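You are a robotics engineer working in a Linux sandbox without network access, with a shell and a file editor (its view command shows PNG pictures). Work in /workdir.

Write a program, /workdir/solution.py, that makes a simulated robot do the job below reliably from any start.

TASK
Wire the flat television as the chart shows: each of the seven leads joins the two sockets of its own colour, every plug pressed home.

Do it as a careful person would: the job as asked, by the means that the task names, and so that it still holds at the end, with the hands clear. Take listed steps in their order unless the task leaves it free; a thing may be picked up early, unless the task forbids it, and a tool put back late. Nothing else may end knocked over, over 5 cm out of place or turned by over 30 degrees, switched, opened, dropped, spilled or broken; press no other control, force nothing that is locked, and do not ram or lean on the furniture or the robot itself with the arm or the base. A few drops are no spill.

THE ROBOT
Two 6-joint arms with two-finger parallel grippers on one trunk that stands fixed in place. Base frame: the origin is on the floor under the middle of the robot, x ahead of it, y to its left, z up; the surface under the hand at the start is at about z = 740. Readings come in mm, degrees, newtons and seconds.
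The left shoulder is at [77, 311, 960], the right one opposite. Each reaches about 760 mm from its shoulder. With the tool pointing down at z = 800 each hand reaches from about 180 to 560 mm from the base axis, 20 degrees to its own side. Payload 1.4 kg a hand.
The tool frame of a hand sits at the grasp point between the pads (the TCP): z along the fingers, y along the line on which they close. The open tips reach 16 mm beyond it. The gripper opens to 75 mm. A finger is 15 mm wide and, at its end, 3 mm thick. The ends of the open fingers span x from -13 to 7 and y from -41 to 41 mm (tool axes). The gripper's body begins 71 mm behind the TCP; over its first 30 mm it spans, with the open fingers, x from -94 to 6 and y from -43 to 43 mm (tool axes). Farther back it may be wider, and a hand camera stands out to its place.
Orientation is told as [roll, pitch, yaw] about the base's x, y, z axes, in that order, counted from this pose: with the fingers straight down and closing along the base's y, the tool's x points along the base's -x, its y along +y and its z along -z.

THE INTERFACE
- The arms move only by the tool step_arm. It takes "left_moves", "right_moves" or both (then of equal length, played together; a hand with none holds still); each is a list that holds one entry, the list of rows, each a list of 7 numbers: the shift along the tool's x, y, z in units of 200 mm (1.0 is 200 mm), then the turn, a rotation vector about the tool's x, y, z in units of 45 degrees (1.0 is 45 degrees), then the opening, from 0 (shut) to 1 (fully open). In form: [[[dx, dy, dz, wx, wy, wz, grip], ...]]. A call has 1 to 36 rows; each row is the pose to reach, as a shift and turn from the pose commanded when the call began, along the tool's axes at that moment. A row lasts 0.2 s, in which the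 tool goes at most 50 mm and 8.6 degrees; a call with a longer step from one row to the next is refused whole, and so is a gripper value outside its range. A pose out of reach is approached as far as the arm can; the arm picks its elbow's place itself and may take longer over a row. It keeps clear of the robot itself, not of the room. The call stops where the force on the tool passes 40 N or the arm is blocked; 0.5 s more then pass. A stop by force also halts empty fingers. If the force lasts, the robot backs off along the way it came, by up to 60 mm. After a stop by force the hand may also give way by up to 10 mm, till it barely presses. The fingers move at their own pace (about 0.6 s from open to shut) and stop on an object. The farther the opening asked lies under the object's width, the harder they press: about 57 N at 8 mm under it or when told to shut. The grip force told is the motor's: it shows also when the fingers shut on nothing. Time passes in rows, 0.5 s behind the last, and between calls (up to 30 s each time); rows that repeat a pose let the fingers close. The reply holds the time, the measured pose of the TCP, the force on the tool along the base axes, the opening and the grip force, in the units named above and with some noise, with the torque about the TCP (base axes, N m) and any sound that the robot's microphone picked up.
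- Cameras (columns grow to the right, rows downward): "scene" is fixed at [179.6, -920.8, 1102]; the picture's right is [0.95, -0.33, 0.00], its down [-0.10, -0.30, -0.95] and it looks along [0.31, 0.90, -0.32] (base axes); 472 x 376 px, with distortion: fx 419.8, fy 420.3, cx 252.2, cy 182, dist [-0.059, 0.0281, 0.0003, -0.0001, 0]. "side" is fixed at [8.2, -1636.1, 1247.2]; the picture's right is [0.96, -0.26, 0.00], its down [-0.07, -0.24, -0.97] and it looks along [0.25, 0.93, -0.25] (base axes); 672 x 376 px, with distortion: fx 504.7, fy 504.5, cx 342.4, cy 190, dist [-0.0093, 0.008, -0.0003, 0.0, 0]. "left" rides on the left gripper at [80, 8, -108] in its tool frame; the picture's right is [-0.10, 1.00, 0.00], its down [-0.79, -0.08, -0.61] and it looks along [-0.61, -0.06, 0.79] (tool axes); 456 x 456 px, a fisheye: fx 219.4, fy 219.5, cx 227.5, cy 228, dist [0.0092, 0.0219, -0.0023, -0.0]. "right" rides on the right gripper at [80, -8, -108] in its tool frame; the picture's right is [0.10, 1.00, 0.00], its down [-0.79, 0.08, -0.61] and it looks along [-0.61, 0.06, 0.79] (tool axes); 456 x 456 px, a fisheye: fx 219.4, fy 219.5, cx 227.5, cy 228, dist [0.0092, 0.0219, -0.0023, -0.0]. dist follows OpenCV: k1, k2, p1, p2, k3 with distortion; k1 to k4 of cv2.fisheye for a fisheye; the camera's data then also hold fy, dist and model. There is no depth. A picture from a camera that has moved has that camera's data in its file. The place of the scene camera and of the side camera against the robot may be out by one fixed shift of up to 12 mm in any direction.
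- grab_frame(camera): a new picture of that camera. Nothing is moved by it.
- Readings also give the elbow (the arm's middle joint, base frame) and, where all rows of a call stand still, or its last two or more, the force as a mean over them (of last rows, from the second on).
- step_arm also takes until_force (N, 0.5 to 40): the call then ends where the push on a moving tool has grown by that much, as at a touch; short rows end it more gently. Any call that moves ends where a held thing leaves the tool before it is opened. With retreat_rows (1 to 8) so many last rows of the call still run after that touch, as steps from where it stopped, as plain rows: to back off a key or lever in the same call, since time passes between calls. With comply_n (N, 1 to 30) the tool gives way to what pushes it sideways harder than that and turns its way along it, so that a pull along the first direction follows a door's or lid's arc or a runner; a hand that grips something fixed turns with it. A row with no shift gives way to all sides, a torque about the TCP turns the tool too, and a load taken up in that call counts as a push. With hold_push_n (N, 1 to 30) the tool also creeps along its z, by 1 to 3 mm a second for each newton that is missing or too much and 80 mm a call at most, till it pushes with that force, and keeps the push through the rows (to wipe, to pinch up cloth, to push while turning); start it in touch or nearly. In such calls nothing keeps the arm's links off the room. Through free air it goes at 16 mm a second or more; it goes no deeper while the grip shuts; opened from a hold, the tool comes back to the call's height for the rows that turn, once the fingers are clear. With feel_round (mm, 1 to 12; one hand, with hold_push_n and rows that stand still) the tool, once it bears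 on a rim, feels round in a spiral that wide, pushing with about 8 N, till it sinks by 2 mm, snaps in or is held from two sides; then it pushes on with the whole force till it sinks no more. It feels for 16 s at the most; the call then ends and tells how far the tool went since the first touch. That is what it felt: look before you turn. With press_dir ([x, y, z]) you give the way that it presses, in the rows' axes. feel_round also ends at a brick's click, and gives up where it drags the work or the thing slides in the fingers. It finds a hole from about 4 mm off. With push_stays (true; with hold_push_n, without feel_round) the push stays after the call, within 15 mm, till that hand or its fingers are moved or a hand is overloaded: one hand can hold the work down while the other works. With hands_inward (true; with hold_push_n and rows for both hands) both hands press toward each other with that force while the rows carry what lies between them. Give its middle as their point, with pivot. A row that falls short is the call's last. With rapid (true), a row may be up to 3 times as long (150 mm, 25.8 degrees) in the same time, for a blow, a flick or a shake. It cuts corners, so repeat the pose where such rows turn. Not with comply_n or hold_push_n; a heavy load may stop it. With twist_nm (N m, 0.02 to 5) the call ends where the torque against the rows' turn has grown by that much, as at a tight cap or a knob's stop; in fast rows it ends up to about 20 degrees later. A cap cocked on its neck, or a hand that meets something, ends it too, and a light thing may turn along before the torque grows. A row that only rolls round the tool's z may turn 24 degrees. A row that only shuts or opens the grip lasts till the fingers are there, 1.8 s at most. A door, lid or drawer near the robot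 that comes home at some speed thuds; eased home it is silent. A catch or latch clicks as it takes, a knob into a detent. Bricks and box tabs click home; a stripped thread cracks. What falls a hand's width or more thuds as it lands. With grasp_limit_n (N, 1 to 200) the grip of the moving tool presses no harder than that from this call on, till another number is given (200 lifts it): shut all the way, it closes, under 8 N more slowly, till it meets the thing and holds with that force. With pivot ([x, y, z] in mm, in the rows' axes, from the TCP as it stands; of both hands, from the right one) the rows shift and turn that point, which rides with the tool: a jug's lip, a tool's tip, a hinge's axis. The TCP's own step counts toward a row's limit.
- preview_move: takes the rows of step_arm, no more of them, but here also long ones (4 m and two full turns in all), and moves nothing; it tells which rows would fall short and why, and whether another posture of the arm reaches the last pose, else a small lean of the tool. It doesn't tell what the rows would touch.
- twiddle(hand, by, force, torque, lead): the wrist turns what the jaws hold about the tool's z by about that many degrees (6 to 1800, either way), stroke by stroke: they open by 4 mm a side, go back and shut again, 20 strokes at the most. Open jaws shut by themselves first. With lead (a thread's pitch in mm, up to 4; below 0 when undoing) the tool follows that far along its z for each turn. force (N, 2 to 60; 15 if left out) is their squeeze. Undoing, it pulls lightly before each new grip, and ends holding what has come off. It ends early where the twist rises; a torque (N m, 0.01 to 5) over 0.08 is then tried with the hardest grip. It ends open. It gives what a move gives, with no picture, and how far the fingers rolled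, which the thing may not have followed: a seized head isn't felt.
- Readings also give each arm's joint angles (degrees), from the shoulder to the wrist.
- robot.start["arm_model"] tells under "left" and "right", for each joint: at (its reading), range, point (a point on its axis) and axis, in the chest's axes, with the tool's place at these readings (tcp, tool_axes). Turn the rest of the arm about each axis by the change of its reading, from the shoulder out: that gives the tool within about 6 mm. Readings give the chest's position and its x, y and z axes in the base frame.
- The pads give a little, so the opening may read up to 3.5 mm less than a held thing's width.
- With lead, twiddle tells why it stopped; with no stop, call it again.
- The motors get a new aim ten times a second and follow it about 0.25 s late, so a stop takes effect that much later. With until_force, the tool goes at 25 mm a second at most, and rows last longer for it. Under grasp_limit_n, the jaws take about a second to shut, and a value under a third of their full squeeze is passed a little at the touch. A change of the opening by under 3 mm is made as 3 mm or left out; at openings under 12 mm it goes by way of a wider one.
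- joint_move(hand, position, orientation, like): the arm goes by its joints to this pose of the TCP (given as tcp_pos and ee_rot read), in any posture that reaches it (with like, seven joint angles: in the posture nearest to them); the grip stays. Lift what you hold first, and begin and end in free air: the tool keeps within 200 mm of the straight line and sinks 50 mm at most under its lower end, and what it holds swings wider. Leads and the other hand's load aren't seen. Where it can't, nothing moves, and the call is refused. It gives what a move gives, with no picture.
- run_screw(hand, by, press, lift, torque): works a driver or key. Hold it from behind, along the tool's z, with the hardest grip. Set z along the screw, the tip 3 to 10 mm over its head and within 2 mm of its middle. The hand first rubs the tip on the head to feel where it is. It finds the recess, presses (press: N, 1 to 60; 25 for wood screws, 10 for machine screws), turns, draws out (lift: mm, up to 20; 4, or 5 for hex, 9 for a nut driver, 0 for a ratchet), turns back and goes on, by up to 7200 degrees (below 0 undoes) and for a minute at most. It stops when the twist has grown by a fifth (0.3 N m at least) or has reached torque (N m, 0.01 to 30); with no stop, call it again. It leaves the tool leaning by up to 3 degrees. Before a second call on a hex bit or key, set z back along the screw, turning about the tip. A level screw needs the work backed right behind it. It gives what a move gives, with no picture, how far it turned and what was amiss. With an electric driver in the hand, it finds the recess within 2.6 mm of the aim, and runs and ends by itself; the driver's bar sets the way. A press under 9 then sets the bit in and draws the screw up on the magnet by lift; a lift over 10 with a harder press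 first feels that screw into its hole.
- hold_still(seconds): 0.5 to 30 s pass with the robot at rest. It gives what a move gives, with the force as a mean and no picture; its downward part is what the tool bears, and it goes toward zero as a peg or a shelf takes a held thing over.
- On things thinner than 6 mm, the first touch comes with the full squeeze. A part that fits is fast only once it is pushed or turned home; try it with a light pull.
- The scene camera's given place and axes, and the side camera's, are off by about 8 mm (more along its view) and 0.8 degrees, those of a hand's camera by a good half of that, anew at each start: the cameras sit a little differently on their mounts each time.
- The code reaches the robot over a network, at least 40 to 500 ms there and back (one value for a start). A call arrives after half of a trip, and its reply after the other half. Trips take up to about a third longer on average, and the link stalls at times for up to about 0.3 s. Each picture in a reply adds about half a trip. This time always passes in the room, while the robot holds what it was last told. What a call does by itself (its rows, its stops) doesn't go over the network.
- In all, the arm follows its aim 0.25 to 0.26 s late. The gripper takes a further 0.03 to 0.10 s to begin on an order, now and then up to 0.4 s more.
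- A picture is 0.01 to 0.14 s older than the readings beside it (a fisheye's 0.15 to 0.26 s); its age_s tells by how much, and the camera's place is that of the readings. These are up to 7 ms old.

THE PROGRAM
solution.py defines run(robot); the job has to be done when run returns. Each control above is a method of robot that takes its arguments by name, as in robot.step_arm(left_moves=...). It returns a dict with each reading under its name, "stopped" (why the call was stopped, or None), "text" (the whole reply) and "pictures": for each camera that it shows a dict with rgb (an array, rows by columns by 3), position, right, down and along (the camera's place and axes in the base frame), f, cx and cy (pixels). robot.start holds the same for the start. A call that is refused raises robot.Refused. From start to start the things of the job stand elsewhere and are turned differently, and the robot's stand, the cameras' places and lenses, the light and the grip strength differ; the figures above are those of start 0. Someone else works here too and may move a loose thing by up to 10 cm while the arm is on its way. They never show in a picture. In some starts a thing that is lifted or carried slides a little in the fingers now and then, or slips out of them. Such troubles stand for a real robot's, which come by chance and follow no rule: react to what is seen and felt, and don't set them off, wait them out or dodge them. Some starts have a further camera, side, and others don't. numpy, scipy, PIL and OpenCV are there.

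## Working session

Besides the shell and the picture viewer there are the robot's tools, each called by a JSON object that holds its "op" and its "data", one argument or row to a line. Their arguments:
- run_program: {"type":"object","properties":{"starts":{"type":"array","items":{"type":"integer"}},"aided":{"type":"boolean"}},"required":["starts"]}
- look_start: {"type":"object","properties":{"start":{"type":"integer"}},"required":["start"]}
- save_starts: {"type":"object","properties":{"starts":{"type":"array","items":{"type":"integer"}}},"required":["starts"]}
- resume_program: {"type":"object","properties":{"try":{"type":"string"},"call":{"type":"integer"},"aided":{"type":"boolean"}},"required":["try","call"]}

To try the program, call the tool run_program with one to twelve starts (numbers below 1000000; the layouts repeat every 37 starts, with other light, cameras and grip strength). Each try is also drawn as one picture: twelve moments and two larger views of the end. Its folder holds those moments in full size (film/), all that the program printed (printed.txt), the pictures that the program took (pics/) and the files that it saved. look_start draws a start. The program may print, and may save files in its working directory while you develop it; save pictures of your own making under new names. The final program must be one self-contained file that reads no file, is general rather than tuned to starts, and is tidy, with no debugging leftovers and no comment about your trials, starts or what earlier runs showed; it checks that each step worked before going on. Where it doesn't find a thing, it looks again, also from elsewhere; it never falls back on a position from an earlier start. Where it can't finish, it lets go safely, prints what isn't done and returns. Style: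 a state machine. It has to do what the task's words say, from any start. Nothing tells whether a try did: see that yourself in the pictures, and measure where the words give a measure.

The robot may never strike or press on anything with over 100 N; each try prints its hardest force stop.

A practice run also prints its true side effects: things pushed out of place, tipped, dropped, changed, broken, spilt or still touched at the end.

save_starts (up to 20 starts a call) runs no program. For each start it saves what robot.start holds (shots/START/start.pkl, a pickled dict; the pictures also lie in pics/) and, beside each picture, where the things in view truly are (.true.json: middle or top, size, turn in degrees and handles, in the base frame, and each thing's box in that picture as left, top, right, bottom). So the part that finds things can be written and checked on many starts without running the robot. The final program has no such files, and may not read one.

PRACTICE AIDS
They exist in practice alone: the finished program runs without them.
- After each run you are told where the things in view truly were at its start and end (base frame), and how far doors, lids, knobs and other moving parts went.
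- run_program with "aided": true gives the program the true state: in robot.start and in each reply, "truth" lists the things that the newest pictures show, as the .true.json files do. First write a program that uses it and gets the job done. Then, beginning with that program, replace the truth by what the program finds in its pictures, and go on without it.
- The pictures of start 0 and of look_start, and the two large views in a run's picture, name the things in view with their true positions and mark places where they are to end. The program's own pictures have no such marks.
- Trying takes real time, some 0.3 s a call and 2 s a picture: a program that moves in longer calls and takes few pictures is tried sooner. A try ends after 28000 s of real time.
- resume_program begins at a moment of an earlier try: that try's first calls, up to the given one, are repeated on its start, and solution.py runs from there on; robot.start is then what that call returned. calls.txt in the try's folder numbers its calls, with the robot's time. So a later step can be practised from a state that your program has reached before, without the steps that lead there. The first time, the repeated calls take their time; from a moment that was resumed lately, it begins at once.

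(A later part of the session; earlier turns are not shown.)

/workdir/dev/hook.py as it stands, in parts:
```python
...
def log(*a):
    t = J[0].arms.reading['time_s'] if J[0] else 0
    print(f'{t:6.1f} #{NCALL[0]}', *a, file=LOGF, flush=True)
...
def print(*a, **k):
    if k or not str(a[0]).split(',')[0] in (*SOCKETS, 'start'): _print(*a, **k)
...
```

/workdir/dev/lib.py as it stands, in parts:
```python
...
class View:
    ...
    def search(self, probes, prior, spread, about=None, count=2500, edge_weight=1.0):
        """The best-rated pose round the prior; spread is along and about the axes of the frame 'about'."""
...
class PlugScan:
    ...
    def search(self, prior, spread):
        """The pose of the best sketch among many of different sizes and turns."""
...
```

```bash
cd /workdir && cat src/d_move.py src/e_cell.py
```

```text
# ---------------------------------------------------------------- moving

FRICTION = np.array([0.4, 1.1, 0.8, 0.8, 0.8, 0.6])
PLAY = np.array([0.6, 0.8, 0.8, 1.5, 1.3, 2.0])
SAG = np.array([0, -0.5, -0.3, 0.2, 0, 0])
FULL_OPEN = 75.0
PARK = {hand: shift(300, 430 * SIDE[hand], 1020) @ DOWN for hand in HANDS}


class Setback(Exception):
    """A step did not work out; the state machine looks again and decides anew."""


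def read_pose(reading, hand):
    rot = Rotation.from_euler("xyz", reading[hand + "_ee_rot"], degrees=True).as_matrix()
    return frame(rot, reading[hand + "_tcp_pos"]) @ DOWN


def picture_pose(picture):
    u, _, v = np.linalg.svd(np.array([picture["right"], picture["down"], picture["along"]], float).T)
    return frame(u @ v, picture["position"])


def table_colour(view):
    """The colour that a neutral grey as bright as the table has in this picture."""
    pixels = view.rgb[view.free[..., 0] > 0]
    red, blue = (pixels[:, i] / (pixels[:, 1] + 1) for i in (0, 2))
    pixels = pixels[(red > 0.8) & (red < 1.15) & (blue > 0.78) & (blue < 1.12)]
    return np.median(pixels[pixels[:, 1] >= np.percentile(pixels[:, 1], 60)], 0) / TABLE_TINT


class Arms:
    """Both arms, commanded in joint angles, and their cameras."""

    def __init__(self, robot):
        self.robot, self.reading = robot, robot.start
        self.snapped, self.plugs_home = False, 0
        self.offset = {hand: np.zeros(6) for hand in HANDS}
        self.aim = {hand: self.joints(hand) for hand in HANDS}
        self.opening = {hand: FULL_OPEN for hand in HANDS}
        self.sag = {hand: SAG.copy() for hand in HANDS}
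        self.mount = {hand: inv(read_pose(robot.start, hand)) @ picture_pose(robot.start["pictures"][hand])
                      for hand in HANDS}
        self.balance = {hand: np.ones(3) for hand in HANDS}

    def joints(self, hand):
        return inverse(hand, read_pose(self.reading, hand))[0] + self.offset[hand]

    def tool(self, hand):
        return forward(hand, self.joints(hand))

    def gap(self, hand):
        return self.reading[hand + "_finger_gap"]

    def correct(self, offsets):
        """From now on, count each arm's joint angles with these offsets to its readings."""
        for hand in HANDS:
            self.aim[hand] = self.aim[hand] + offsets[hand] - self.offset[hand]
        self.offset = offsets

    def call(self, control, **arguments):
        """Use one of the robot's controls, and listen: a plug snaps as it goes home, and pops as it comes out."""
        reply = getattr(self.robot, control)(**arguments)
        sounds = " ".join(line for line in reply["text"].split("\n") if "heard" in line)
        self.snapped |= "snap" in sounds
        self.plugs_home += sounds.count("snap") - sounds.count("pop")
        return reply

    def look(self, hand):
        self.picture = self.call("grab_frame", camera=hand)["pictures"][hand]
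        return View(self.picture, self.tool(hand), self.mount[hand], self.gap(hand), self.balance[hand])

    def calibrate(self, hand):
        """Find a camera's colour cast and its place on the hand; it has to look at the table."""
        self.balance[hand] = np.ones(3)
        self.balance[hand] = table_colour(self.look(hand))
        view = View(self.picture, self.tool(hand), self.mount[hand], self.gap(hand), self.balance[hand])
        mount, found = calibrate_mount(view, self.mount[hand])
        if found > 0.6:
            self.mount[hand] = mount
        return found > 0.6

    def jump(self, hand, pose):
        """Go to a pose, as the readings count it, by an absolute command, which later steps count from."""
        angles = Rotation.from_matrix((pose @ DOWN)[:3, :3]).as_euler("xyz", degrees=True)
        self.reading = self.call("joint_move", hand=hand, position=place(pose).tolist(), orientation=angles.tolist(),
                                 like=list(self.reading[hand + "_joint angles"]))
        self.aim[hand] = inverse(hand, pose)[0] + self.offset[hand]

    def pin(self, hand, q):
        """Aim an arm anew at joint angles close to its own, since a move that was cut short leaves the aims unknown."""
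        self.aim[hand] = self.joints(hand)
        with suppress(self.robot.Refused):
            self.jump(hand, forward(hand, np.clip(q - self.offset[hand], JOINT_LOW + 2, JOINT_HIGH - 2)))

    def play(self, rows, firm=False):
        """Send rows of joint aims, equally many for each hand named; a firm move may be cut short."""
        for first in range(0, len(next(iter(rows.values()))), 36):
            moves, last = {}, {}
            for hand, aims in rows.items():
                aims = np.clip(aims[first:first + 36] - self.offset[hand], JOINT_LOW + 1, JOINT_HIGH - 1)
                steps = inv(forward(hand, self.aim[hand] - self.offset[hand])) @ forward(hand, aims)
                moves[hand + "_moves"] = [[[*map(float, untwist(step) / ([200] * 3 + [45] * 3)),
                                            self.opening[hand] / FULL_OPEN] for step in steps]]
                last[hand] = aims[-1] + self.offset[hand]
            self.reading = self.call("step_arm", **moves)
            self.aim.update(last)
            stopped = self.reading["stopped"] or "hand out of reach" in self.reading["text"] and "out of reach"
            if stopped:
                for hand in HANDS:
                    self.pin(hand, self.joints(hand) if hand in rows else self.aim[hand])
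                if firm and "left the tool" not in stopped and "other arm" not in stopped:
                    return
                raise Setback(f"a move was stopped ({stopped})")

    def sweep(self, stations, step=36.0, hold=1, firm=False):
        """Pass through joint angles, in step for the hands named, in rows that the robot accepts."""
        rows = {hand: [self.aim[hand]] for hand in stations}
        for goals in zip(*stations.values()):
            goals, count = {hand: goal + self.sag[hand] for hand, goal in zip(stations, goals)}, 1
            for hand, goal in goals.items():
                poses = forward(hand, np.linspace(rows[hand][-1], goal, 5))
                hops = np.array([untwist(hop) for hop in inv(poses[:-1]) @ poses[1:]])
                count = max(count, np.ceil(4 * max(norm(hops[:, :3]).max() / step, norm(hops[:, 3:]).max() / 7.6)))
            for hand, goal in goals.items():
                rows[hand] += list(np.linspace(rows[hand][-1], goal, int(count) + 1)[1:])
        self.play({hand: aims[1:] + aims[-1:] * hold for hand, aims in rows.items()}, firm)

    def glide(self, hand, *poses, step=25.0):
        self.sweep({hand: list(inverse(hand, np.array(poses))[0])}, step, firm=True)

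    def run_up(self, hand, pose, start):
        """The joint steps from a pose back to a start, each long enough to take up the joint's play."""
        away = inverse(hand, start)[0] - inverse(hand, pose)[0]
        return np.where(away < 0, -1, 1) * np.maximum(np.abs(away), PLAY)

    def close_in(self, hand, pose, away):
        """Reach a pose closely: back off, then creep up, so that friction acts the same way each time."""
        goal, drag = inverse(hand, pose)[0], -np.sign(away) * FRICTION
        creep = [goal + drag + away * share for share in (0.85, 0.6, 0.38, 0.2, 0.08, 0)]
        self.sweep({hand: [goal + away - drag] * 2 + creep}, 20, hold=2)
        self.sag[hand] = np.clip(self.sag[hand] + 0.6 * (goal - self.joints(hand)), SAG - 2.5 * PLAY, SAG + 2.5 * PLAY)

    def push(self, hand, *stages):
        """Lead the soft joints beyond poses, so that the hand presses; a stage is (pose, point, force, rows)."""
        aims = [self.aim[hand] - self.sag[hand]]
        for pose, point, force, rows in stages:
            q = inverse(hand, pose)[0]
            aims += list(np.linspace(aims[-1], q + pressing(hand, q, point, force), rows + 1)[1:])
        self.sweep({hand: aims[1:]}, hold=2, firm=True)

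    def grip(self, hand, opening):
        self.opening[hand] = opening
        self.play({hand: [self.aim[hand]] * 6})


# ---------------------------------------------------------------- both arms and the lead between them

class Cell:
    """The arms in the room, what they hold of the lead at hand, and the moves that have to respect both."""

    def __init__(self, robot):
        self.arms, self.room = Arms(robot), Room()
        self.colour, self.holds = None, {}

    def posture(self, hand):
        return Posture(hand, self.arms.joints(hand), self.arms.opening[hand])

    def anchors(self):
        """The backs of this lead's seated plugs."""
        return [place(self.room.socket(*key)) + (SEAT_HEIGHT + PLUG_BACK) * Z
                for key in self.room.seated if key[0] == self.colour]

    def length(self):
        """The cable's free length, which is less while it is wound round a finger."""
        return cable_length(self.colour) - 45 * any("hang" in hold.unfit for hold in self.holds.values())

    def looping(self, tools):
        """The cost of bending the lead towards a loop between the two hands; it would keep the kink."""
        (start, out), (end, back) = (self.holds[hand].outlet(tools[hand]) for hand in HANDS)
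        span = (end - start) / cable_length(self.colour)
        bending = 8 - 4 * (out * back).sum(-1) + 12 * (span * (span - out + back)).sum(-1)
        return 0.3 * lack(norm(span), 0.45) + 0.4 * lack(14 - bending, 6)

    def load_cost(self, postures):
        """The cost of pulling the held lead taut, of catching it with a hand, or of dragging it over things."""
        tools = {hand: postures[hand].tool for hand in self.holds}
        ends, cost = [self.holds[hand].outlet(tool)[0] for hand, tool in tools.items()] + self.anchors(), 0
        if tools and len(ends) > 1:
            cost = 3 * lack(self.length() - norm(ends[0] - ends[1]), 25)
        if len(tools) == 2:
            cost += self.looping(tools)
            cost += 2 * sum(self.holds[hand].winding(tools[hand], end) for hand, end in zip(tools, ends[::-1]))
        elif tools:
            (hand, tool), = tools.items()
            cable = self.free_cable(hand, tool)[..., 3::3, :]
            cost += 2 * self.holds[hand].winding(tool, cable[..., -1, :])
            cost += 0.5 * lack(postures[OTHER[hand]].distance(cable, 12), 15)
            cost += (len(ends) == 1) * lack(self.room.headroom(cable[..., -1, :]) - PLUG_BACK - PLUG_TIP, 70)
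        return cost

    def travel(self, goals, load=True):
        """Bring the hands to their goals by a way that keeps clear of everything; an arm without a goal stays."""
        start = np.concatenate([self.arms.joints(hand) for hand in HANDS])
        end = np.concatenate([inverse(hand, goals[hand])[0] if hand in goals else self.arms.joints(hand)
                              for hand in HANDS])
        free = np.repeat([hand in goals for hand in HANDS], 6)

        def course(x, count):
            t = np.linspace(0, 1, count + 2)[1:-1, None]
            paced = t + np.tanh(x[:, None, 12:]).repeat(6, -1) * np.sin(np.pi * t) / np.pi
            return start + (end - start) * paced + free * x[:, None, :12] * np.sqrt(np.sin(np.pi * t))

        def cost(x):
            q = course(x, 11)
            postures = {hand: Posture(hand, q[..., 6 * i:6 * i + 6], self.arms.opening[hand])
                        for i, hand in enumerate(HANDS)}
            total = sum(self.room.strain(postures[hand]) for hand in goals)
            total += postures["left"].crowding(postures["right"])
            total += load * self.load_cost(postures)
            return total.mean(-1) + 0.15 * total.max(-1) + np.square(x[:, :12] / 100).sum(-1)

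        x, spread = np.zeros(14), np.array([8, 8, 10, 12, 10, 12] * 2 + [0.7, 0.7])
        for enough, width, count in ((0.04, 1, 160), (0.45, 2, 400), (0.7, 2.5, 400)):
            if cost(x[None])[0] > enough:
                x, _ = optimise(cost, x, width * spread, count)
        count = int(np.clip(np.abs(end - start).max() / 8 + np.abs(x[:12]).max() / 3, 1, 9))
        q = np.vstack([course(x[None], count)[0], end])
        self.arms.sweep({hand: list(q[:, 6 * i:6 * i + 6]) for i, hand in enumerate(HANDS) if hand in goals})

    def viewpoint(self, hand, target, distance, yaw=0.0, pitch=0.0):
        """A pose, near the one asked for, from which the hand's camera has a free view of the target."""
        def poses(x):
            return shift(target) @ attitude(x[:, 0], x[:, 1]) @ shift(-CAMERA - x[:, 2:] * unit(Z - 0.12 * X))

        def cost(x):
            posture = Posture.at(hand, poses(x), self.arms.opening[hand])
            crowding = (OTHER[hand] in self.holds) * posture.crowding(self.posture(OTHER[hand]), 60)
            return self.room.strain(posture, 45) + crowding + 0.05 * np.square((x - wanted) / spread).sum(-1)

        wanted, spread = np.array([yaw, pitch, distance]), np.array([30, 15, 40.0])
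        return poses(optimise(cost, wanted, spread, 100)[0][None])[0]

    def look_at(self, hand, target, distance, yaw=0.0, pitch=0.0):
        """Take a picture of the target; the other hand makes way unless it holds the lead."""
        idle = {other: PARK[other] for other in HANDS if other not in self.holds}
        self.travel({**idle, hand: self.viewpoint(hand, target, distance, yaw, pitch)})
        return self.arms.look(hand)

    def free_cable(self, hand, tool):
        """Points on the cable from a hand to the lead's other plug, which is seated or hangs."""
        hold, anchors = self.holds[hand], self.anchors()
        start, way = hold.outlet(tool)
        if anchors:
            return cable_curve(start, way, anchors[0], Z, 13)
        return cable_curve(start, 0.45 * way, place(hold.far(tool, self.colour)) + PLUG_BACK * Z, Z, 13)

    def offering(self, holder, tool):
        """The cost of going to a stack of poses and holding the lead out there, and points on its free cable.

        A loose lead is best held well over the table, so that it would not fall to the floor if it slipped.
        """
        room, hold = self.room, self.holds[holder]
        posture, cable = Posture.at(holder, tool, 8), self.free_cable(holder, tool)
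        way = forward(holder, np.linspace(posture.q, self.arms.joints(holder), 4, endpoint=False))
        cost = room.strain(posture) + room.strain(Posture.at(holder, tool @ shift(0, 0, -45), 26))
        cost += 0.3 * lack(posture.distance(cable[:, 4:], 2), 15)
        cost += 0.8 * hold.winding(way, next(iter(self.anchors()), place(way) - 200 * Z)).max(0)
        if self.anchors():
            return cost + 2 * lack(self.length() - curve_length(cable) + 5, 22), cable
        cost += lack(room.clearance(cable[:, -1]), 125) + lack(room.headroom(cable[:, -1]), 85)
        return cost + hold.draping(tool) + 0.6 * lack(cable[..., 0].min(-1) - TABLE_EDGE, 150), cable

    def meeting(self, holder, tool, plug, wanted):
        """For a stack of offers, and the poses that the plug may have in each: the other hand's cost and grip."""
        offer, pose = Posture.at(holder, tool, 8), plug @ inv(wanted.plug)
        postures = [Posture.at(OTHER[holder], pose @ shift(0, 0, -back), TAKE_GAP) for back in (0, 55)]
        return sum(self.room.strain(posture) + posture.jostling(offer) for posture in postures), pose

    def reaching(self, holder, tool, plug, wanted):
        """The same for a hanging plug, which gives way if the gripper's body meets its cable."""
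        cost, pose = self.meeting(holder, tool, plug, wanted)
        if self.colour == "white":
            cost += 0.3 * self.room.before_chart(put(pose, [CAMERA])[..., 0, :], place(plug))
        start, way = self.holds[holder].outlet(tool)
        cable = cable_curve(start, 0.45 * way, place(plug) - PLUG_BACK * plug[..., :3, 2], -0.3 * plug[..., :3, 2], 17)
        return cost + 1.5 * lack(box_distance(put(inv(pose), cable), *BEHIND_FINGERS).min(-1), 22), pose

    def plan_offer(self, holder, wanted, seen=None):
        """The cost, and poses of the holder, of the plug that hangs from it, and of the other hand as it grips.

        The cable twists as the holder turns, which makes the plug's roll a matter of chance.
        """
        hold, side, now = self.holds[holder], SIDE[holder], self.arms.tool(holder)
        drift = np.eye(4) if seen is None else inv(hold.far(now, self.colour)) @ seen
        usual, spread = np.array([350, 40 * side, 1040, -75 * side, 45, 0]), np.array([60, 70, 35, 35, 20, 55.0])
        spins = np.arange(-60, 91, 30)[:, None]

        def rate(x):
            tool = shift(x[:, :3]) @ attitude(*x[:, 3:].T)
            plug = hold.far(tool, self.colour) @ drift
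            cost = self.offering(holder, tool)[0] + 0.004 * np.square((x - usual) / spread).sum(-1)
            spun = frame((turn(Z, spins) @ plug)[..., :3, :3], place(plug))
            grips, poses = self.reaching(holder, tool, np.concatenate([spun, spun @ turn(Z, 180)]), wanted)
            turned = norm((tool - now)[:, 2, :3])
            if seen is not None:
                cost += np.square((inverse(holder, tool)[0] - self.arms.joints(holder)) / 250).sum(-1)
                cost += 0.3 * np.square(turned)
            doubt = 1000 if seen is None else 10 + 35 * turned + 0.1 * norm(place(tool - now))
            chances = np.exp(-np.square(spins / doubt) / 2)
            risks = 1.2 * np.tanh(np.minimum(grips[:6], grips[6:]) / 1.2)
            cost += (chances * risks).sum(0) / chances.sum(0) + 0.05 * grips.min(0)
            return cost, tool, plug, poses[grips.argmin(0), np.arange(len(x))]

        if seen is not None:
            return best_of(rate, [np.r_[place(now), attitude_angles(now)]], spread, 200)
        starts = [usual + [0, 0, 40, yaw * side, -5, roll * side] for yaw, roll in ((0, 0), (50, 110), (110, -70))]
        return best_of(rate, starts, spread, 100)

    def plan_grip(self, hand, wanted, plug):
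        """The cost and pose of the best grip on a hanging plug; the pads square one that is a little askew."""
        askew = np.array([*product((-1, 0, 1), (-0.5, 0, 1), np.linspace(-1, 1, 7))])
        turns = askew * [12, 8, 10 if wanted.wide else 16] @ turn(Z, 0 if wanted.wide else 90)[:3, :3]
        plugs = np.concatenate([plug @ turn(Z, roll) @ turn(-turns) for roll in (0, 180)])
        costs, poses = self.reaching(OTHER[hand], self.arms.tool(OTHER[hand])[None], plugs[:, None], wanted)
        costs = costs[:, 0] + np.tile(np.square(askew) @ [0.3, 0.2, 0.2], 2)
        best = np.argmin(costs + 0.05 * np.square(poses[:, 0] - self.arms.tool(hand))[:, :3, :3].sum((1, 2)))
        return costs[best], poses[best, 0]

    def plan_pass(self, holder, wanted):
        """The cost, and poses of the holder and of the other hand as that takes the plug out of its fingers.

        The cable must neither hide the plug from that hand nor be in its way.
        """
        hold, side, anchors = self.holds[holder], SIDE[holder], self.anchors()
        usual = np.r_[anchors[0] + 140 * Z if anchors else (350, 0, 1040), -75 * side, 60, 0]

        def rate(x):
            tool = shift(x[:, :3]) @ attitude(*x[:, 3:].T)
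            cost, cable = self.offering(holder, tool)
            grips, poses = self.meeting(holder, tool, tool @ hold.plug @ turn(Z, [[0], [180]]), wanted)
            eye = put(poses, [CAMERA - 20 * Z])
            sight = eye + np.linspace(0, 0.8, 5)[:, None] * (put(tool, [place(hold.plug)]) - eye)
            grips += 0.5 * lack(norm(cable[:, 2:, None] - sight[:, :, None]).min((2, 3)), 30)
            grips += 0.3 * np.tanh(lack(Posture.at(OTHER[holder], poses, TAKE_GAP).distance(cable[:, 3:], 2), 15))
            grips += 1.5 * wanted.winding(poses, cable[:, -1])
            cost += grips.min(0) + np.square((inverse(holder, tool)[0] - self.arms.joints(holder)) / 400).sum(-1)
            return cost, tool, poses[grips.argmin(0), np.arange(len(x))]

        starts = [usual + [0, 0, 0, yaw * side, 0, roll] for yaw in (-25, 40) for roll in (-110, 0, 110)]
        return best_of(rate, starts, np.array([70, 70, 30, 30, 25, 45.0]), 160)

    def plan_pick(self, hand, view, plug, wide, effort):
        """The cost, pose and hold of the best grip on a lying plug; effort(hand, hold) is what a hold leaves to do."""
        room, pitch = self.room, np.degrees(np.arcsin(-plug[2, 2])) * (abs(plug[2, 2]) > 0.35)
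        tilts = np.r_[54:127:11] if pitch else np.r_[54:127:11, -100:-49:10]
        holds = [Hold.usual(wide, tilt) for tilt in tilts]
        flat = shift(place(plug)) @ turn(Z, heading(plug[:3, 2])) @ turn(Y, 90 + pitch) @ turn(Z, 90 * (not wide))
        roll = roll_between(flat, plug)
        rolls = 180 * (tilts > 0) + 0.6 * roll * (abs(roll) > 28)
        tool = flat @ turn(Z, rolls) @ inv(np.array([hold.plug for hold in holds]))
        posture = Posture.at(hand, tool, PICK_GAP)
        fingers = put(tool, [(x, y, z) for x, _, z, _ in FINGER_BALLS[:6] for y in (-19, -15, -11, 11, 15, 19)])
        under = fingers * [1, 1, 0] + (plug[2, 3] - 2) * Z
        crowded = (clutter(view, self.colour, under) * ramp(fingers[..., 2] - plug[2, 3], 16, 4)).sum(-1)
        if room.off_tv(place(plug)) < 0:
            beside = posture.distance(put(room.tv, [(*xy, -5) for pair in SOCKETS.values() for xy in pair]), 11)
        else:
            beside = (room.clearance(posture.balls, False) - RADII).min(-1)
        cost = (room.strain(posture, 12, FINGERS) + room.strain(Posture.at(hand, shift(0, 0, 60) @ tool, PICK_GAP))
                + 3 * lack(beside, 6) + np.tanh(crowded / 6) + np.square((np.abs(tilts) + pitch - 85) / 90)
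                + [effort(hand, hold) for hold in holds])
        best = np.argmin(cost)
        return cost[best], tool[best], holds[best]

    def plan_glance(self, hand, tool, plug, grip, aside=True):
        """A pose near a grip from which the hand sees the plug that hangs from the other tool, clear of the fingers.

        From aside, it sees the tilt that the plug would have in that grip.
        """
        x = np.array([*product((0, -25, -50), range(-70, 71, 35), (-60, -85), range(-70, 71, 10))], float)
        poses = plug @ turn(Z, x[:, 3]) @ inv(plug) @ grip @ shift(x[:, :3])
        posture, holder, eye = Posture.at(hand, poses, TAKE_GAP), Posture.at(OTHER[hand], tool, 8), put(poses, [CAMERA])
        sight = eye + np.linspace(0, 0.8, 7)[:, None] * (place(plug) - eye)
        cost = (self.room.strain(posture) + posture.crowding(holder, 25) + lack(holder.distance(sight, 0), 20)
                + lack(posture.distance(self.free_cable(OTHER[hand], tool)[4:], 2), 45)
                + 4 * aside * lack(np.abs(unit(place(plug) - eye[:, 0]) @ grip[:3, 1]), 0.85)
                + np.square((x + [50, 0, 70, 0]) / [90, 400, 200, 200]).sum(-1))
        return poses[np.argmin(cost)]

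    def plan_lowering(self, hand, tool):
        """A pose in which a hand's end of the lead hangs almost straight down from the other hand at this pose."""
        hold, other, now = self.holds[hand], self.holds[OTHER[hand]], {name: self.arms.joints(name) for name in HANDS}
        keeper, (start, out) = Posture.at(OTHER[hand], tool, 2), other.outlet(tool)
        length, spread = cable_length(self.colour), np.array([40, 40, 10, 10, 120.0])

        def rate(x):
            line = shift(start) @ DOWN @ turn(x[:, :3] * [1, 1, 0])
            bend = np.arccos(np.clip(line[:, :3, 2] @ out, -1, 1))
            plug = (line @ shift(0, 0, length - 25 - 20 * (bend - np.sin(bend)))
                    @ turn(x[:, 2:] * [1, 1, 0]) @ turn(Z, x[:, 4]) @ shift(0, 0, PLUG_BACK))
            pose = plug @ inv(hold.plug)
            postures = [Posture.at(hand, pose @ shift(0, 0, -back), 26) for back in (0, 45)]
            cost = 1.5 * sum(self.room.strain(posture) + keeper.crowding(posture) for posture in postures)
            cost += lack(self.room.headroom(place(plug)), 60) + 0.04 * np.square(x[:, :4] / spread[:4]).sum(-1)
            cost += lack(keeper.distance(put(line, np.outer((0.3, 0.5, 0.7), length * Z)), 2), 10)
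            for share in (0.35, 0.65):
                on_the_way = {posture.hand: forward(posture.hand, share * posture.q + (1 - share) * now[posture.hand])
                              for posture in (keeper, postures[0])}
                cost += self.looping(on_the_way) / 2
            return cost + np.square((postures[0].q - now[hand]) / 500).sum(-1), pose

        return best_of(rate, np.outer(range(0, 360, 90), np.eye(5)[4]), spread, 120)[1]

    def plan_escort(self, berth, sides, slack=15):
        """The pose in which the helper keeps its end of the lead slack while the other hand seats its plug."""
        helper, tv = OTHER[berth.hand], self.room.tv
        busy = [berth.postures(tv, lean).q for lean in sides]
        busy += [berth.aims(tv, np.outer((12, 30), berth.thrust(tv)[1])).q]
        busy += [berth.aims(tv, berth.cornering(np.sign(lean)), LEAN, lean).q for lean in sides]
        busy, hold = Posture(berth.hand, np.vstack(busy)[:, None], 22), self.holds[helper]
        back = place(berth.seated(tv)) + PLUG_BACK * Z
        usual = np.r_[back + [0, 80 * SIDE[helper], 110], -75 * SIDE[helper], 60, 0]
        spread = np.array([55, 55, 30, 35, 22, 45.0])

        def cost(x):
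            tool = shift(x[:, :3]) @ attitude(*x[:, 3:].T)
            posture = Posture.at(helper, tool, self.arms.opening[helper])
            cable = cable_curve(*hold.outlet(tool), back, Z)
            spare = self.length() - curve_length(cable)
            return (self.room.strain(posture) + posture.crowding(busy, 50).max(0) + 2 * lack(spare + 20 - slack, 20)
                    + hold.winding(tool, back) + berth.hold.winding(busy.tool, cable[:, 0]).max(0)
                    + lack(self.room.headroom(place(tool @ hold.plug)), 60)
                    + 0.02 * np.square((x - usual) / spread).sum(-1))

        x, _ = optimise(cost, usual, spread)
        return shift(x[:3]) @ attitude(*x[3:])
```

```bash
cd /workdir && R=228 S=400 N=4 RAW=1 python dev/lv.py 043_5:758-783; ls runs/043_start5/film; sed -n 1,140p src/c_plan.py
```

```text
00_0s.png
01_91s.png
02_194s.png
03_312s.png
04_647s.png
05_994s.png
06_1361s.png
07_1865s.png
08_2555s.png
09_2995s.png
10_3497s.png
11_3999s.png
# ---------------------------------------------------------------- planning

# Balls (x, y, z, radius) that stand for a hand; a finger's y counts from its pad.
FINGER_BALLS = np.array([(3, 2, 12, 4), (-4, 2, 11, 4), (2, 3, 0, 5), (-14, 3, -1, 5), (0, 6, -17, 7),
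                         (-28, 6, -18, 7), (-4, 10, -38, 11), (-46, 9, -40, 10), (-7, 14, -60, 15),
                         (-45, 14, -60, 15), (-78, 12, -62, 14)])
BODY_BALLS = np.array([*((x, y, -86, 19) for x in (-77, -44, -11) for y in (-26, 26)), (-44, 0, -122, 34),
                       (10, 0, -128, 9), (35, 0, -128, 9), (60, 0, -128, 9), (90, 0, -125, 21)])
RADII = np.r_[FINGER_BALLS[:, 3].repeat(2), BODY_BALLS[:, 3], 40, 38, 45, 42, 42, 45, 50, 45]
FINGERS, HAND = 2 * len(FINGER_BALLS), 2 * len(FINGER_BALLS) + len(BODY_BALLS)
CAMERA = np.array([80.0, 0, -108])
# Where a hanging lead would meet the fingers' roots or the gripper's body, or pass on the wrong side of them.
BEHIND_FINGERS = (-94, -300, -400), (300, 300, -71)
STAND = (-200, -435, 0), (168, 435, 846)


def lack(value, wanted):
    """0 where a value is as large as wanted, 1 where it is zero, and more below that."""
    return np.square(np.maximum(wanted - value, 0) / wanted)


def optimise(cost, centre, spread, count=400):
    """The cheapest vector that random search finds round a centre, and its cost; cost takes a stack of them."""
    elite = np.array([centre])
    for width, size in ((1.2, 2 * count), *((width, count // 2) for width in (0.5, 0.3, 0.17, 0.09, 0.04))):
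        noise = RANDOM.normal(size=(size, len(centre))) * RANDOM.uniform(0.2, 1.3, (size, 1))
        x = np.vstack([elite, elite[RANDOM.integers(len(elite), size=size)] + noise * width * spread])
        costs = cost(x)
        elite = x[np.argsort(costs)[:max(2, int(20 * width))]]
    return elite[0], float(costs.min())


def best_of(rate, starts, spread, count):
    """What rate tells of the cheapest vector that is found from several starts; it tells the cost first."""
    x, _ = min((optimise(lambda x: rate(x)[0], start, spread, count) for start in starts), key=lambda found: found[1])
    return [part[0] for part in rate(x[None])]


class Posture:
    """An arm at a stack of joint angles, as balls."""

    def __init__(self, hand, q, gap, margin=None):
        joints, self.tool = joint_frames(hand, q)
        self.hand, self.q = hand, q
        self.margin = np.minimum(q - JOINT_LOW, JOINT_HIGH - q).min(-1) if margin is None else margin
        fingers = (FINGER_BALLS[:, None, :3] + [0, gap / 2, 0]) * [[1, 1, 1], [1, -1, 1]]
        (shoulder, _), (elbow, _), (knuckle, _), (wrist, axis) = joints[1:5]
        forearm = [knuckle + t * (elbow - knuckle) for t in np.linspace(0, 1, 5)]
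        links = [wrist, wrist + 74 * SIDE[hand] * axis, *forearm, (shoulder + elbow) / 2]
        self.balls = np.concatenate([put(self.tool, np.vstack([*fingers, BODY_BALLS[:, :3]])), np.stack(links, -2)], -2)
        self.root = np.stack([shoulder * [0, 0, 1] + [60, 300 * SIDE[hand], -z] for z in (70, 0)]
                             + [shoulder + t * (elbow - shoulder) for t in (0.2, 0.45, 0.7)], -2)

    @classmethod
    def at(cls, hand, pose, gap):
        q, margin = inverse(hand, pose)
        return cls(hand, q, gap, margin)

    def distance(self, points, radii, skip=0, until=None):
        """The least distance to other balls, from a range of its own."""
        own = self.balls[..., skip:until, :]
        squares = (np.square(own).sum(-1)[..., None] + np.square(points).sum(-1)[..., None, :]
                   - 2 * own @ np.swapaxes(points, -1, -2))
        return (np.sqrt(np.maximum(squares, 0)) - RADII[skip:until, None] - radii).min((-1, -2))

    def crowding(self, other, room=35):
        """The cost of being near the other arm."""
        return 3 * lack(self.distance(other.balls, RADII), room)

    def jostling(self, other):
        """The same, for hands whose fingers are to meet."""
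        distances = self.distance(other.balls, RADII, FINGERS), other.distance(self.balls, RADII, FINGERS)
        return 3 * lack(np.minimum(*distances), 25)


def cable_length(colour):
    return LEAD_LENGTH[colour] - 7 - 2 * PLUG_BACK


def cable_curve(start, out, end, back, count=9):
    """Points on a slack cable that leaves its two ends in these directions; a shorter one bends it sooner."""
    start, out, end, back = np.broadcast_arrays(start, out, end, back)
    handle = 25 + 0.3 * norm(end - start)[..., None]
    t = np.linspace(0, 1, count)[:, None]
    weights = np.hstack([(1 - t) ** 3, 3 * t * (1 - t) ** 2, 3 * t ** 2 * (1 - t), t ** 3])
    return weights @ np.stack([start, start + handle * out, end + handle * back, end], -2)


def curve_length(points):
    return norm(np.diff(points, axis=-2)).sum(-1)


def box_distance(points, low, high):
    outside = np.maximum(np.subtract(low, points), points - high)
    return norm(np.maximum(outside, 0)) + np.minimum(outside.max(-1), 0)


class Room:
    """What stands about: the table, the robot's stand, the television with its seated plugs, and the chart."""

    def __init__(self):
        self.tv, self.seated = tv_guess(420, 50, 0), set()

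    def socket(self, colour, index):
        return self.tv @ shift(*SOCKETS[colour][index], 0)

    def local(self, points):
        return (points - place(self.tv)) @ self.tv[:3, :3]

    def off_tv(self, points):
        """How far points lie beside the television, seen from above."""
        return box_distance(self.local(points)[..., :2], (-118, -206), (138, 206))

    def on_table(self, points):
        """Whether points lie beside the television and the chart."""
        x, y, _ = np.moveaxis(self.local(points), -1, 0)
        return (self.off_tv(points) > 4) & ((x < 165) | (np.abs(y) > 300)) & (points[..., 0] < 800)

    def ground(self, points):
        """Points set down on the table or the television, as a cable drapes over the two."""
        return flat_ground(points) + (SOCKET_TOP - 13 - TABLE_Z) * ramp(self.off_tv(points), 45, 5)[..., None] * Z

    def clearance(self, points, table=True):
        local = self.local(points)
        chart = np.maximum(0.94 * (185 + 0.35 * local[..., 2] - local[..., 0]), np.abs(local[..., 1]) - 290)
        tv, trunk = box_distance(local, (-118, -206, -99), (138, 206, -3)), norm(points[..., :2] - [-20, 0]) - 60
        return np.minimum.reduce([points[..., 2] - TABLE_Z * table, tv, chart, box_distance(points, *STAND), trunk])

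    def before_chart(self, eye, points):
        """How surely points show against the chart (0 to 1)."""
        x, y, _ = np.moveaxis(self.local(points), -1, 0)
        ahead, aside, _ = np.moveaxis(self.local(points) - self.local(eye), -1, 0)
        return ramp(np.abs(y + (230 - x) * aside / np.maximum(ahead, 1)), 380, 280)

    def plugs(self, sockets):
        return put(self.tv, [(*SOCKETS[colour][index], z) for colour, index in sockets for z in (10, 24)])

    def arches(self, sockets):
        """Points on the cables that run between these sockets."""
        ends = [put(self.tv, [(*xy, 20) for xy in SOCKETS[colour]])
```

View /workdir/v/a.png

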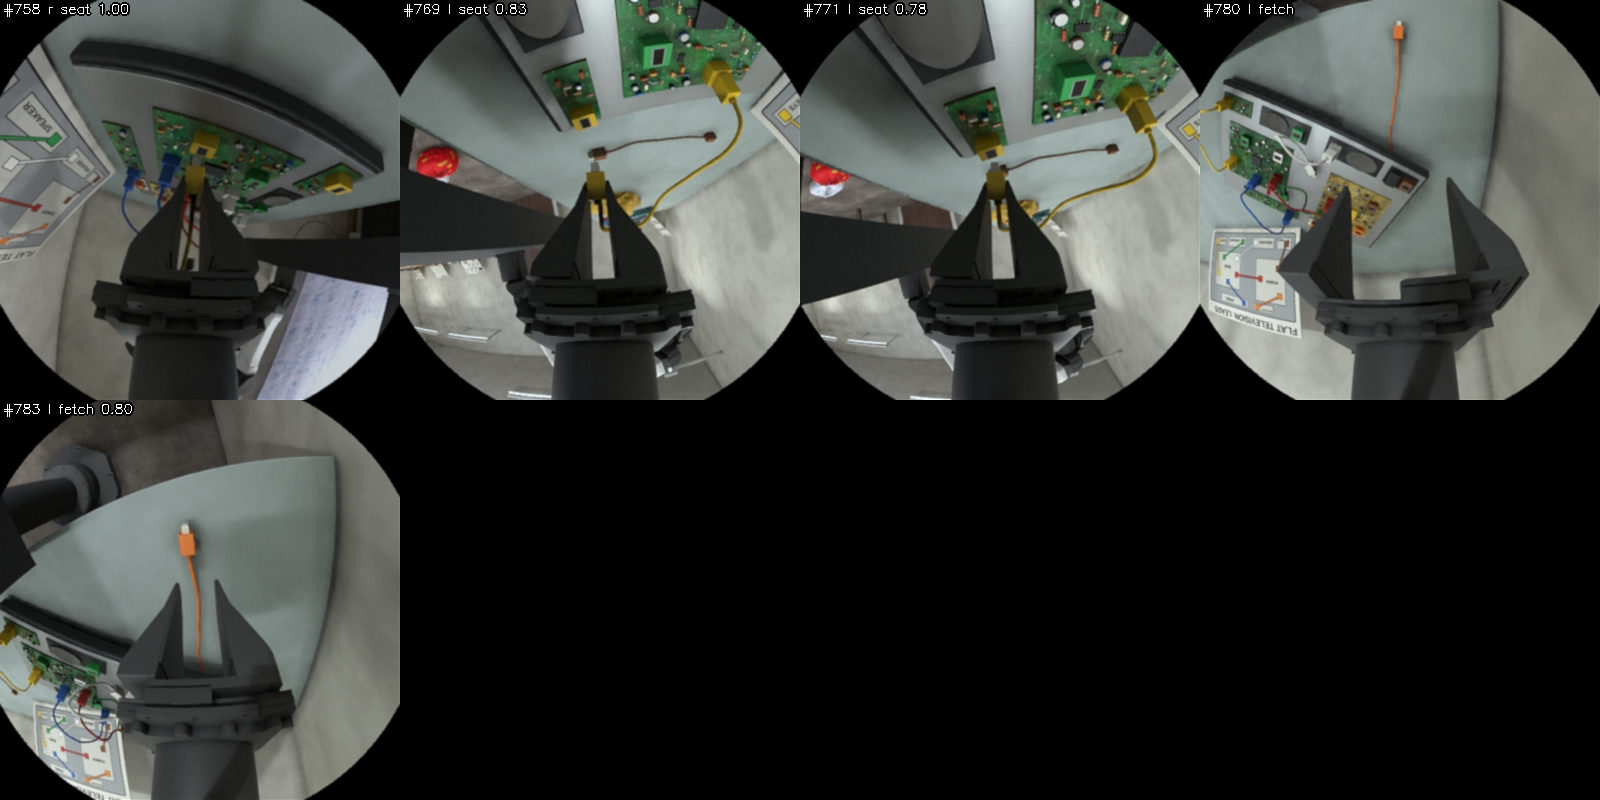

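```bash
cd /workdir && sed -n 140,384p src/c_plan.py
```

```text
        ends = [put(self.tv, [(*xy, 20) for xy in SOCKETS[colour]])
                for colour, index in sockets if index and (colour, 0) in sockets]
        return np.vstack([0 * Z, *(cable_curve(a, 1.4 * Z, b, 1.4 * Z)[1:-1] for a, b in ends)])

    def headroom(self, points):
        """The clearance from the wired cables as well."""
        return np.minimum(self.clearance(points), norm(points[..., None, :] - self.arches(self.seated)).min(-1))

    def tangle(self, posture, sockets, skip=0, room=28):
        """The cost of being near the plugs in these sockets and near the cables between them."""
        if not sockets:
            return 0
        return (3 * lack(posture.distance(self.plugs(sockets), 10, skip), 12)
                + 1.2 * np.minimum(lack(posture.distance(self.arches(sockets), 3), room), 3))

    def strain(self, posture, room=30, skip=0):
        """The cost of a posture: near a joint's limit, near straight, or nearer than room to anything.

        Fingers that are at work on something are skipped, and their hand may come closer to the cables.
        """
        clearance = (self.clearance(posture.balls) - RADII)[..., skip:].min(-1)
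        base = np.minimum(posture.distance(posture.root[..., :2, :] * [1, -1, 1], 60),
                          posture.distance(posture.root, np.array([60, 60, 42, 42, 42]), until=HAND))
        limits = 3 * lack(posture.margin, 9) + 0.5 * lack(posture.q[..., 2] - JOINT_LOW[2], 35)
        return (limits + 3 * lack(clearance, room) + 3 * lack(base, 30)
                + self.tangle(posture, self.seated, skip, 28 if skip else 48))


# ---------------------------------------------------------------- how plugs are held and seated

STEEP_TILT, FLAT_TILT, EASY_TILT, TONGUE_TILT = 40, 52, 64, -90
LEAN, SIDE_LEAN, HOVER = 14.0, 12.0, 100.0
BEND, PICK_GAP, PASS_GAP, TAKE_GAP = 25.0, 26.0, 36.0, 44.0
JOINT_STIFFNESS = np.array([80.0, 80, 80, 10, 10, 10])


class Hold:
    """How a hand holds a plug: the plug's pose in the tool's frame, and the tilt of its axis against the fingers.

    A plug is seated with a hold on its body.  The other hand can take it from there by its tongue, and hand it back.
    A hold may prove unfit to "seat" the plug, to "pass" it on, or to "hang" the lead from.
    """

    def __init__(self, plug, unfit=()):
        self.plug, self.unfit = plug, unfit
        self.tilt = np.degrees(np.arctan2(plug[0, 2], plug[2, 2]))
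        self.wide = abs(roll_between(turn(Y, self.tilt), plug)) < 45
        self.front = put(inv(plug), [FINGER[3]])[0, 2]
        self.part = "body" if 0 < self.tilt < 105 and self.front < 11 else None
        if self.tilt < 0 and self.front > 6.5:
            self.part = "tongue"

    @classmethod
    @cache
    def usual(cls, wide, tilt):
        slant = abs(tilt - TONGUE_TILT)
        steepness = ramp(abs(tilt), 90, FLAT_TILT)
        middle = (17 + slant / 10, 0, 7.5) if slant < 12 else (2 + 1.5 * steepness, 0, 10.5 + 2 * steepness)
        return cls(shift(middle) @ turn(Y, tilt) @ turn(Z, 0 if wide else 90))

    def squared(self, wide):
        """This hold once the pads have shut flat on the plug."""
        return Hold(shift(place(self.plug) * [1, 0, 1]) @ turn(Y, self.tilt) @ turn(Z, 0 if wide else 90))

    def unfit_to(self, *uses):
        return Hold(self.plug, self.unfit + uses)

    def suits(self, wanted, slack=0):
        """Whether this hold does for the one that is wanted."""
        aside = norm(place(inv(wanted.plug) @ self.plug)[:2])
        if "seat" in self.unfit or self.part != wanted.part or aside > 7 + slack:
            return False
        if self.part == "tongue":
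            return self.front < 15
        return (self.wide == wanted.wide and -3 - slack < self.front < 8.5 + slack
                and 0.7 < self.tilt / wanted.tilt < 1.2 + slack / 20)

    def fills(self, gap):
        """Whether the fingers' gap is what it should be with this hold."""
        low = (10 if self.wide else 4.2) if self.part == "tongue" else (13.6 if self.wide else 10.5)
        return low < gap < (16.8 if self.wide else 13.6)

    def outlet(self, tool):
        """Where the cable leaves the plug, and in which direction."""
        plug = tool @ self.plug
        return place(plug) - PLUG_BACK * plug[..., :3, 2], -plug[..., :3, 2]

    def draping(self, tool):
        """The cost of an attitude in which the cable has to bend far, or would come to rest on the hand."""
        up, angle = tool[..., 2, :3], np.radians(abs(self.tilt) - 10)
        clear = up @ [np.sign(self.tilt) * np.cos(angle), 0, -np.sin(angle)]
        clear = clear + np.clip((abs(self.tilt) - FLAT_TILT) / 55, 0, 0.7)
        return lack(clear, 0.7) + 0.15 * np.square(up[..., 1]) + 0.25 * lack(1 - self.outlet(tool)[1][..., 2], 1)

    def winding(self, tool, end):
        """The cost of the cable's other end lying behind the fingers, so that it might wind round one (0 to 1)."""
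        x, _, z = np.moveaxis(unit(put(inv(tool), end[..., None, :])[..., 0, :] - place(self.plug)), -1, 0)
        x = x * np.sign(self.tilt)
        behind = np.clip(np.arctan2(z, x), -np.pi / 2, 0.17)
        return np.square(ramp(x * np.cos(behind) + z * np.sin(behind), 0.62, 1))

    def far(self, tool, colour):
        """The far plug's pose when it hangs free."""
        start, way = self.outlet(tool)
        angle = np.arccos(np.clip(-way[..., 2:], -1, 1))
        drop = cable_length(colour) + PLUG_BACK - 2 * BEND * (1 - np.cos(angle / 2))
        at = start + unit(way * [1, 1, 0]) * 2 * BEND * np.sin(angle / 2) - drop * Z
        rot = turn(unit(np.cross(way, -Z)), np.degrees(angle[..., 0])) @ tool @ self.plug @ turn(X, 180)
        return frame(rot[..., :3, :3], at)


@cache
def route(holds, goals, kinked, depth=5):
    """How the hands get from their holds to seating the plugs: the effort, and the take that comes first, if any.

    A goal is the hand and the hold that seat a plug.  A take is (hand, hold, hanging): that hand takes the plug that
    hangs from the other hand, or the one in its fingers.
    """
    if not goals:
        return 0, None
    routes, loose, easy = [(np.inf, None)], len(goals) == 2, Hold.usual(False, EASY_TILT)
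    for hand, own, offered in zip(HANDS, holds, holds[::-1]):
        takes, body = [], dict(goals[::-1]).get(hand, easy)
        hangs = loose and offered and "hang" not in offered.unfit
        if hand == goals[0][0] and own and own.suits(body) and (hangs or not loose):
            routes.append((route((None, offered)[::SIDE[hand]], goals[1:], kinked, 2)[0], None))
        if offered and offered.part and "pass" not in offered.unfit:
            other_part = body if offered.part == "tongue" else Hold.usual(True, TONGUE_TILT)
            takes.append((0.2 if loose else 0.25, other_part, None))
        if hangs:
            takes.append((0.35 + 0.3 * kinked, easy, offered))
        if hangs and body.tilt > STEEP_TILT + 1:
            takes.append((0.4 + 0.9 * kinked, body, offered))
        for effort, hold, kept in takes if depth else ():
            rest = route((hold, kept)[::SIDE[hand]], goals, kinked, depth - 1)[0]
            routes.append((effort + 0.15 * bool(own) + rest, (hand, hold, bool(kept))))
    return min(routes, key=lambda way: way[0])


def pressing(hand, q, point, force):
    """How far the joints' aims have to lead for a force at a point."""
    return np.degrees(force @ jacobian(hand, q, point)[:3] / JOINT_STIFFNESS)


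class Berth:
    """One way for a hand to seat a plug: the socket, the hand's heading on the television, and its tilt."""

    def __init__(self, hand, colour, index, yaw, tilt):
        self.hand, self.colour, self.index, self.yaw = hand, colour, index, yaw
        self.key, self.hold = (colour, index), Hold.usual(yaw == 0, tilt)
        self.steep = tilt < FLAT_TILT
        self.name = hand, self.key, yaw, self.steep

    def mouth(self, tv):
        """The middle of the socket's mouth, with x along the hand's heading."""
        return tv @ shift(*SOCKETS[self.colour][self.index], 0) @ turn(Z, self.yaw)

    def plug(self, tv, tip, lean=0.0, side=0.0, spin=0.0):
        """The plug's pose with its tip here, leaning away from the hand and to the left, and spun about its axis."""
        return (self.mouth(tv) @ shift(tip) @ turn(Y, lean) @ turn(X, -side) @ DOWN
                @ turn(Z, spin + (0 if self.hold.wide else 90)) @ shift(0, 0, -PLUG_TIP))

    def seated(self, tv):
        return self.plug(tv, (SEAT_HEIGHT - PLUG_TIP) * Z)

    def postures(self, tv, side=0.0):
        """The arm with the plug home, at the socket's mouth, and above it."""
        plugs = [self.seated(tv), self.plug(tv, 3 * Z, LEAN, side), self.plug(tv, HOVER * Z, LEAN, side)]
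        return Posture.at(self.hand, np.array(plugs) @ inv(self.hold.plug), 22)

    def aims(self, tv, forces, *leans):
        """The postures to which the arm is told to go for these forces, given along the mouth's axes."""
        q, mouth = inverse(self.hand, self.plug(tv, -3 * Z, *leans) @ inv(self.hold.plug))[0], self.mouth(tv)
        return Posture(self.hand, q + pressing(self.hand, q, place(mouth), np.array(forces) @ mouth[:3, :3].T), 22)

    def refusal(self, tv, forces, *leans):
        """The cost of aims for these forces that lie beyond a joint's limit or in the robot's stand."""
        aims = self.aims(tv, forces, *leans)
        return lack(aims.margin, 4) + 2 * lack((box_distance(aims.balls, *STAND) - RADII).min(-1), 26)

    def thrust(self, tv):
        """The cost, and the force for each newton of pressing down; near the stand it has to slant away from that."""
        slants = np.linspace(0, 0.5, 11)
        forces = (slants[:, None] * X - Z) @ self.mouth(tv)[:3, :3]
        costs = self.refusal(tv, np.array([18, 28])[:, None, None] * forces).max(0) + np.square(slants)
        return costs.min(), forces[costs.argmin()]

    def cornering(self, side):
        """The forces that slide the tongue's low corner across the slot, and then along it into its corner."""
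        return ((8, 3 * side, -8), (3, 8 * side, -10)) if self.hold.wide else ((3, 7 * side, -8), (9, 2 * side, -10))

    def sides(self, room):
        """The ways in which the plug can lean aside as it enters, from the best on."""
        costs = {side: room.strain(self.postures(room.tv, side), 10, FINGERS)[1] - 1e-4 * side * self.yaw
                 + self.refusal(room.tv, self.cornering(np.sign(side)), LEAN, side).max()
                 for side in (SIDE_LEAN, -SIDE_LEAN)}
        return [side for side in sorted(costs, key=costs.get) if costs[side] < min(costs.values()) + 0.6]

    def cost(self, room):
        return (room.strain(self.postures(room.tv), 3, FINGERS).max() + self.thrust(room.tv)[0]
                + 0.25 * self.hold.wide + 0.5 * self.steep)


def wirings(room, colour):
    """The ways to wire a lead from the cheapest on, each (cost, first berth, second berth).

    It is easier with a plug in each hand; where only one hand reaches the sockets, the other feeds it the lead.
    """
    berths = [Berth(hand, colour, index, yaw, tilt)
              for hand, index, yaw, tilt in product(HANDS, (0, 1), (-90, 0, 90), (FLAT_TILT, STEEP_TILT))]
    costs, ways = {berth: berth.cost(room) for berth in berths}, []
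    for second in (berth for berth in berths if berth.key not in room.seated):
        other = colour, 1 - second.index
        ahead = unit(place(inv(second.mouth(room.tv)) @ room.socket(*other)))[0]
        cost = costs[second] + room.tangle(second.postures(room.tv), {other}).max() + 0.4 * max(0.2 - ahead, 0)
        for first in (berth for berth in berths if berth.key == other):
            if first.hand == second.hand or not (first.steep or second.steep):
                feeding = (0.15 + 0.5 * first.steep) * (first.hand == second.hand and other not in room.seated)
                ways.append((cost + feeding + costs[first], first, second))
    return sorted(ways, key=lambda way: way[0])


def plan_order(room):
    """The leads' order, so that the hands stay clear of what is wired."""
    options = {}
    for colour in SOCKETS:
        options[colour] = []
        for cost, first, second in wirings(room, colour)[:20]:
            postures = [berth.postures(room.tv) for berth in (first, second)]
            clash = {other: sum(room.tangle(posture, {(other, 0), (other, 1)}).max() for posture in postures)
                     for other in SOCKETS if other != colour}
            options[colour].append((cost, clash))
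    plans = {frozenset(): (0.0, [])}
    for _ in SOCKETS:
        longer = {}
        for done, (total, steps) in plans.items():
            for colour in (colour for colour in SOCKETS if colour not in done):
                for cost, clash in options[colour]:
                    cost += total + sum(clash[other] for other in done)
                    if cost < longer.get(done | {colour}, (np.inf,))[0]:
                        longer[done | {colour}] = cost, steps + [colour]
        plans = longer
    return plans[frozenset(SOCKETS)][1]
```

```bash
cd /workdir && python - <<'E'
import glob,re,collections,numpy as np
rows=[]
for d in sorted(glob.glob('runs/0[34]*_start*')):
    try: L=open(d+'/log.txt',errors='ignore').read().split('\n')
    except: continue
    last=None
    for i,l in enumerate(L):
        if ' RELEASE ' in l or ' RECOVER ' in l: last=l
        m=re.search(r'rise lag \[(.*)\]',l)
        if m:
            v=[float(x) for x in m.group(1).split()]
            nxt=' '.join(x for x in L[i+1:i+5] if 'TEXT' in x)
            rows.append((max(v),v,d[5:],l.split()[1],last.split(None,2)[2][:75] if last else '', nxt[-40:]))
print(len(rows), np.percentile([r[0] for r in rows],[10,50,75,90,95,99]))
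for r in sorted(rows,key=lambda r:-r[0])[:45]: print(r[1],*r[2:])
E
```

```text
1242 [ 6.21  11.7   14.7   17.1   19.    25.718]
[40.7, 44.2] 030_start10 #1077 RECOVER green left   {} 
[30.7, 27.4] 032_start5 #891 RELEASE blue left  ('right', ('blue', 0), 90, False) {'right': (53, 4, 'n') 
[29.9, 27.8] 036_start51 #300 RECOVER white right   {} 
[27.7, 27.9] 036_start51 #1028 RECOVER white left   {} 
[27.6, 16.2] 043_start9 #928 RECOVER brown left   {} 
[25.8, 27.5] 043_start1 #936 RECOVER orange right   {} 
[27.2, 25.3] 042_start1 #1004 RECOVER white left   {} 
[26.9, 24.1] 043_start11 #1313 RECOVER white left   {} 
[26.8, 22.8] 043_start11 #1321 RECOVER white left   {} 
[26.3, 26.2] 034_start16 #1369 RECOVER blue left   {} 
[26.0, 25.8] 034_start16 #1596 RECOVER brown left   {} 
[26.0, 22.0] 043_start11 #1390 RECOVER white left   {} 
[25.6, 25.8] 030_start4 #486 RECOVER red left   {} 
[24.9, 25.6] 034_start3 #891 RECOVER yellow right   {} 
[25.6, 23.1] 043_start11 #1358 RECOVER white left   {} 
[25.2, 23.6] 034_start3 #802 RELEASE yellow right  ('right', ('yellow', 0), 90, False) {'right': (57, 3, 
[25.2, 23.6] 043_start11 #275 RECOVER blue left   {} 
[25.2, 19.2] 043_start9 #1666 RELEASE green left  ('right', ('green', 1), 90, False) {'right': (55, 2, 'n 
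[25.1, 22.6] 043_start11 #1382 RECOVER white left   {} 
[24.8, 23.6] 030_start12 #710 RECOVER blue right   {'left': (52, 4, 'n'), 'right': (53, 5, 'w')} 
[24.8, 21.8] 030_start14 #977 RECOVER yellow right   {} 
[24.8, 24.7] 034_start16 #1293 RECOVER blue left   {} 
[24.6, 24.6] 034_start16 #1331 RECOVER blue left   {} 
[24.6, 22.9] 042_start2 #903 RECOVER white right   {} 
[24.4, 20.5] 030_start8 #685 RELEASE white left  ('right', ('white', 1), 0, False) {'right': (50, 5, 'w' 
[24.3, 24.3] 034_start16 #1407 RECOVER blue left   {} 
[24.2, 19.2] 032_start5 #832 RECOVER blue left   {'right': (54, 4, 'n'), 'left': (52, 2, 'n')} 
[24.0, 24.2] 043_start9 #991 RECOVER brown left   {} 
[21.9, 23.6] 030_start8 #324 RELEASE red left  ('right', ('red', 0), 0, False) {'right': (55, 2, 'w')} 
[23.6, 23.5] 043_start11 #1293 RECOVER white left   {} 
[23.5, 18.3] 031_start3 #457 RECOVER blue left   {'right': (65, 7, 'n'), 'left': (52, 2, 'n')} 
[22.4, 20.2] 034_start16 #1445 RECOVER blue left   {} 
[22.4, 22.4] 035_start43 #257 RECOVER blue right   {} 
[22.0, 22.1] 036_start51 #972 RECOVER white left   {} 
[22.0, 18.1] 030_start10 #1035 RECOVER green left   {} 
[21.9, 20.5] 042_start1 #1310 RECOVER white left   {} 
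[21.7, 18.5] 030_start1 #211 RELEASE brown left  ('right', ('brown', 1), 90, False) {'right': (49, 1, 'n 
[21.7, 21.2] 030_start6 #928 RECOVER orange right   {'left': (63, 3, 'n')} 
[21.7, 20.4] 032_start13 #351 RECOVER blue left   {} 
[20.7, 21.4] 040_start91 #50 RECOVER blue None   {} 
[21.2, 17.0] 030_start4 #221 RECOVER orange left   {'right': (-93, 11, 'w')} 
[21.2, 19.0] 043_start11 #1342 RECOVER white left   {} 
[21.1, 18.4] 036_start45 #813 RELEASE red left  ('left', ('red', 0), -90, False) {'right': (-91, 12, 'w') 
[21.0, 19.5] 043_start11 #1398 RECOVER white left   {} 
[20.9, 13.4] 043_start9 #1017 RECOVER brown left   {} 
```

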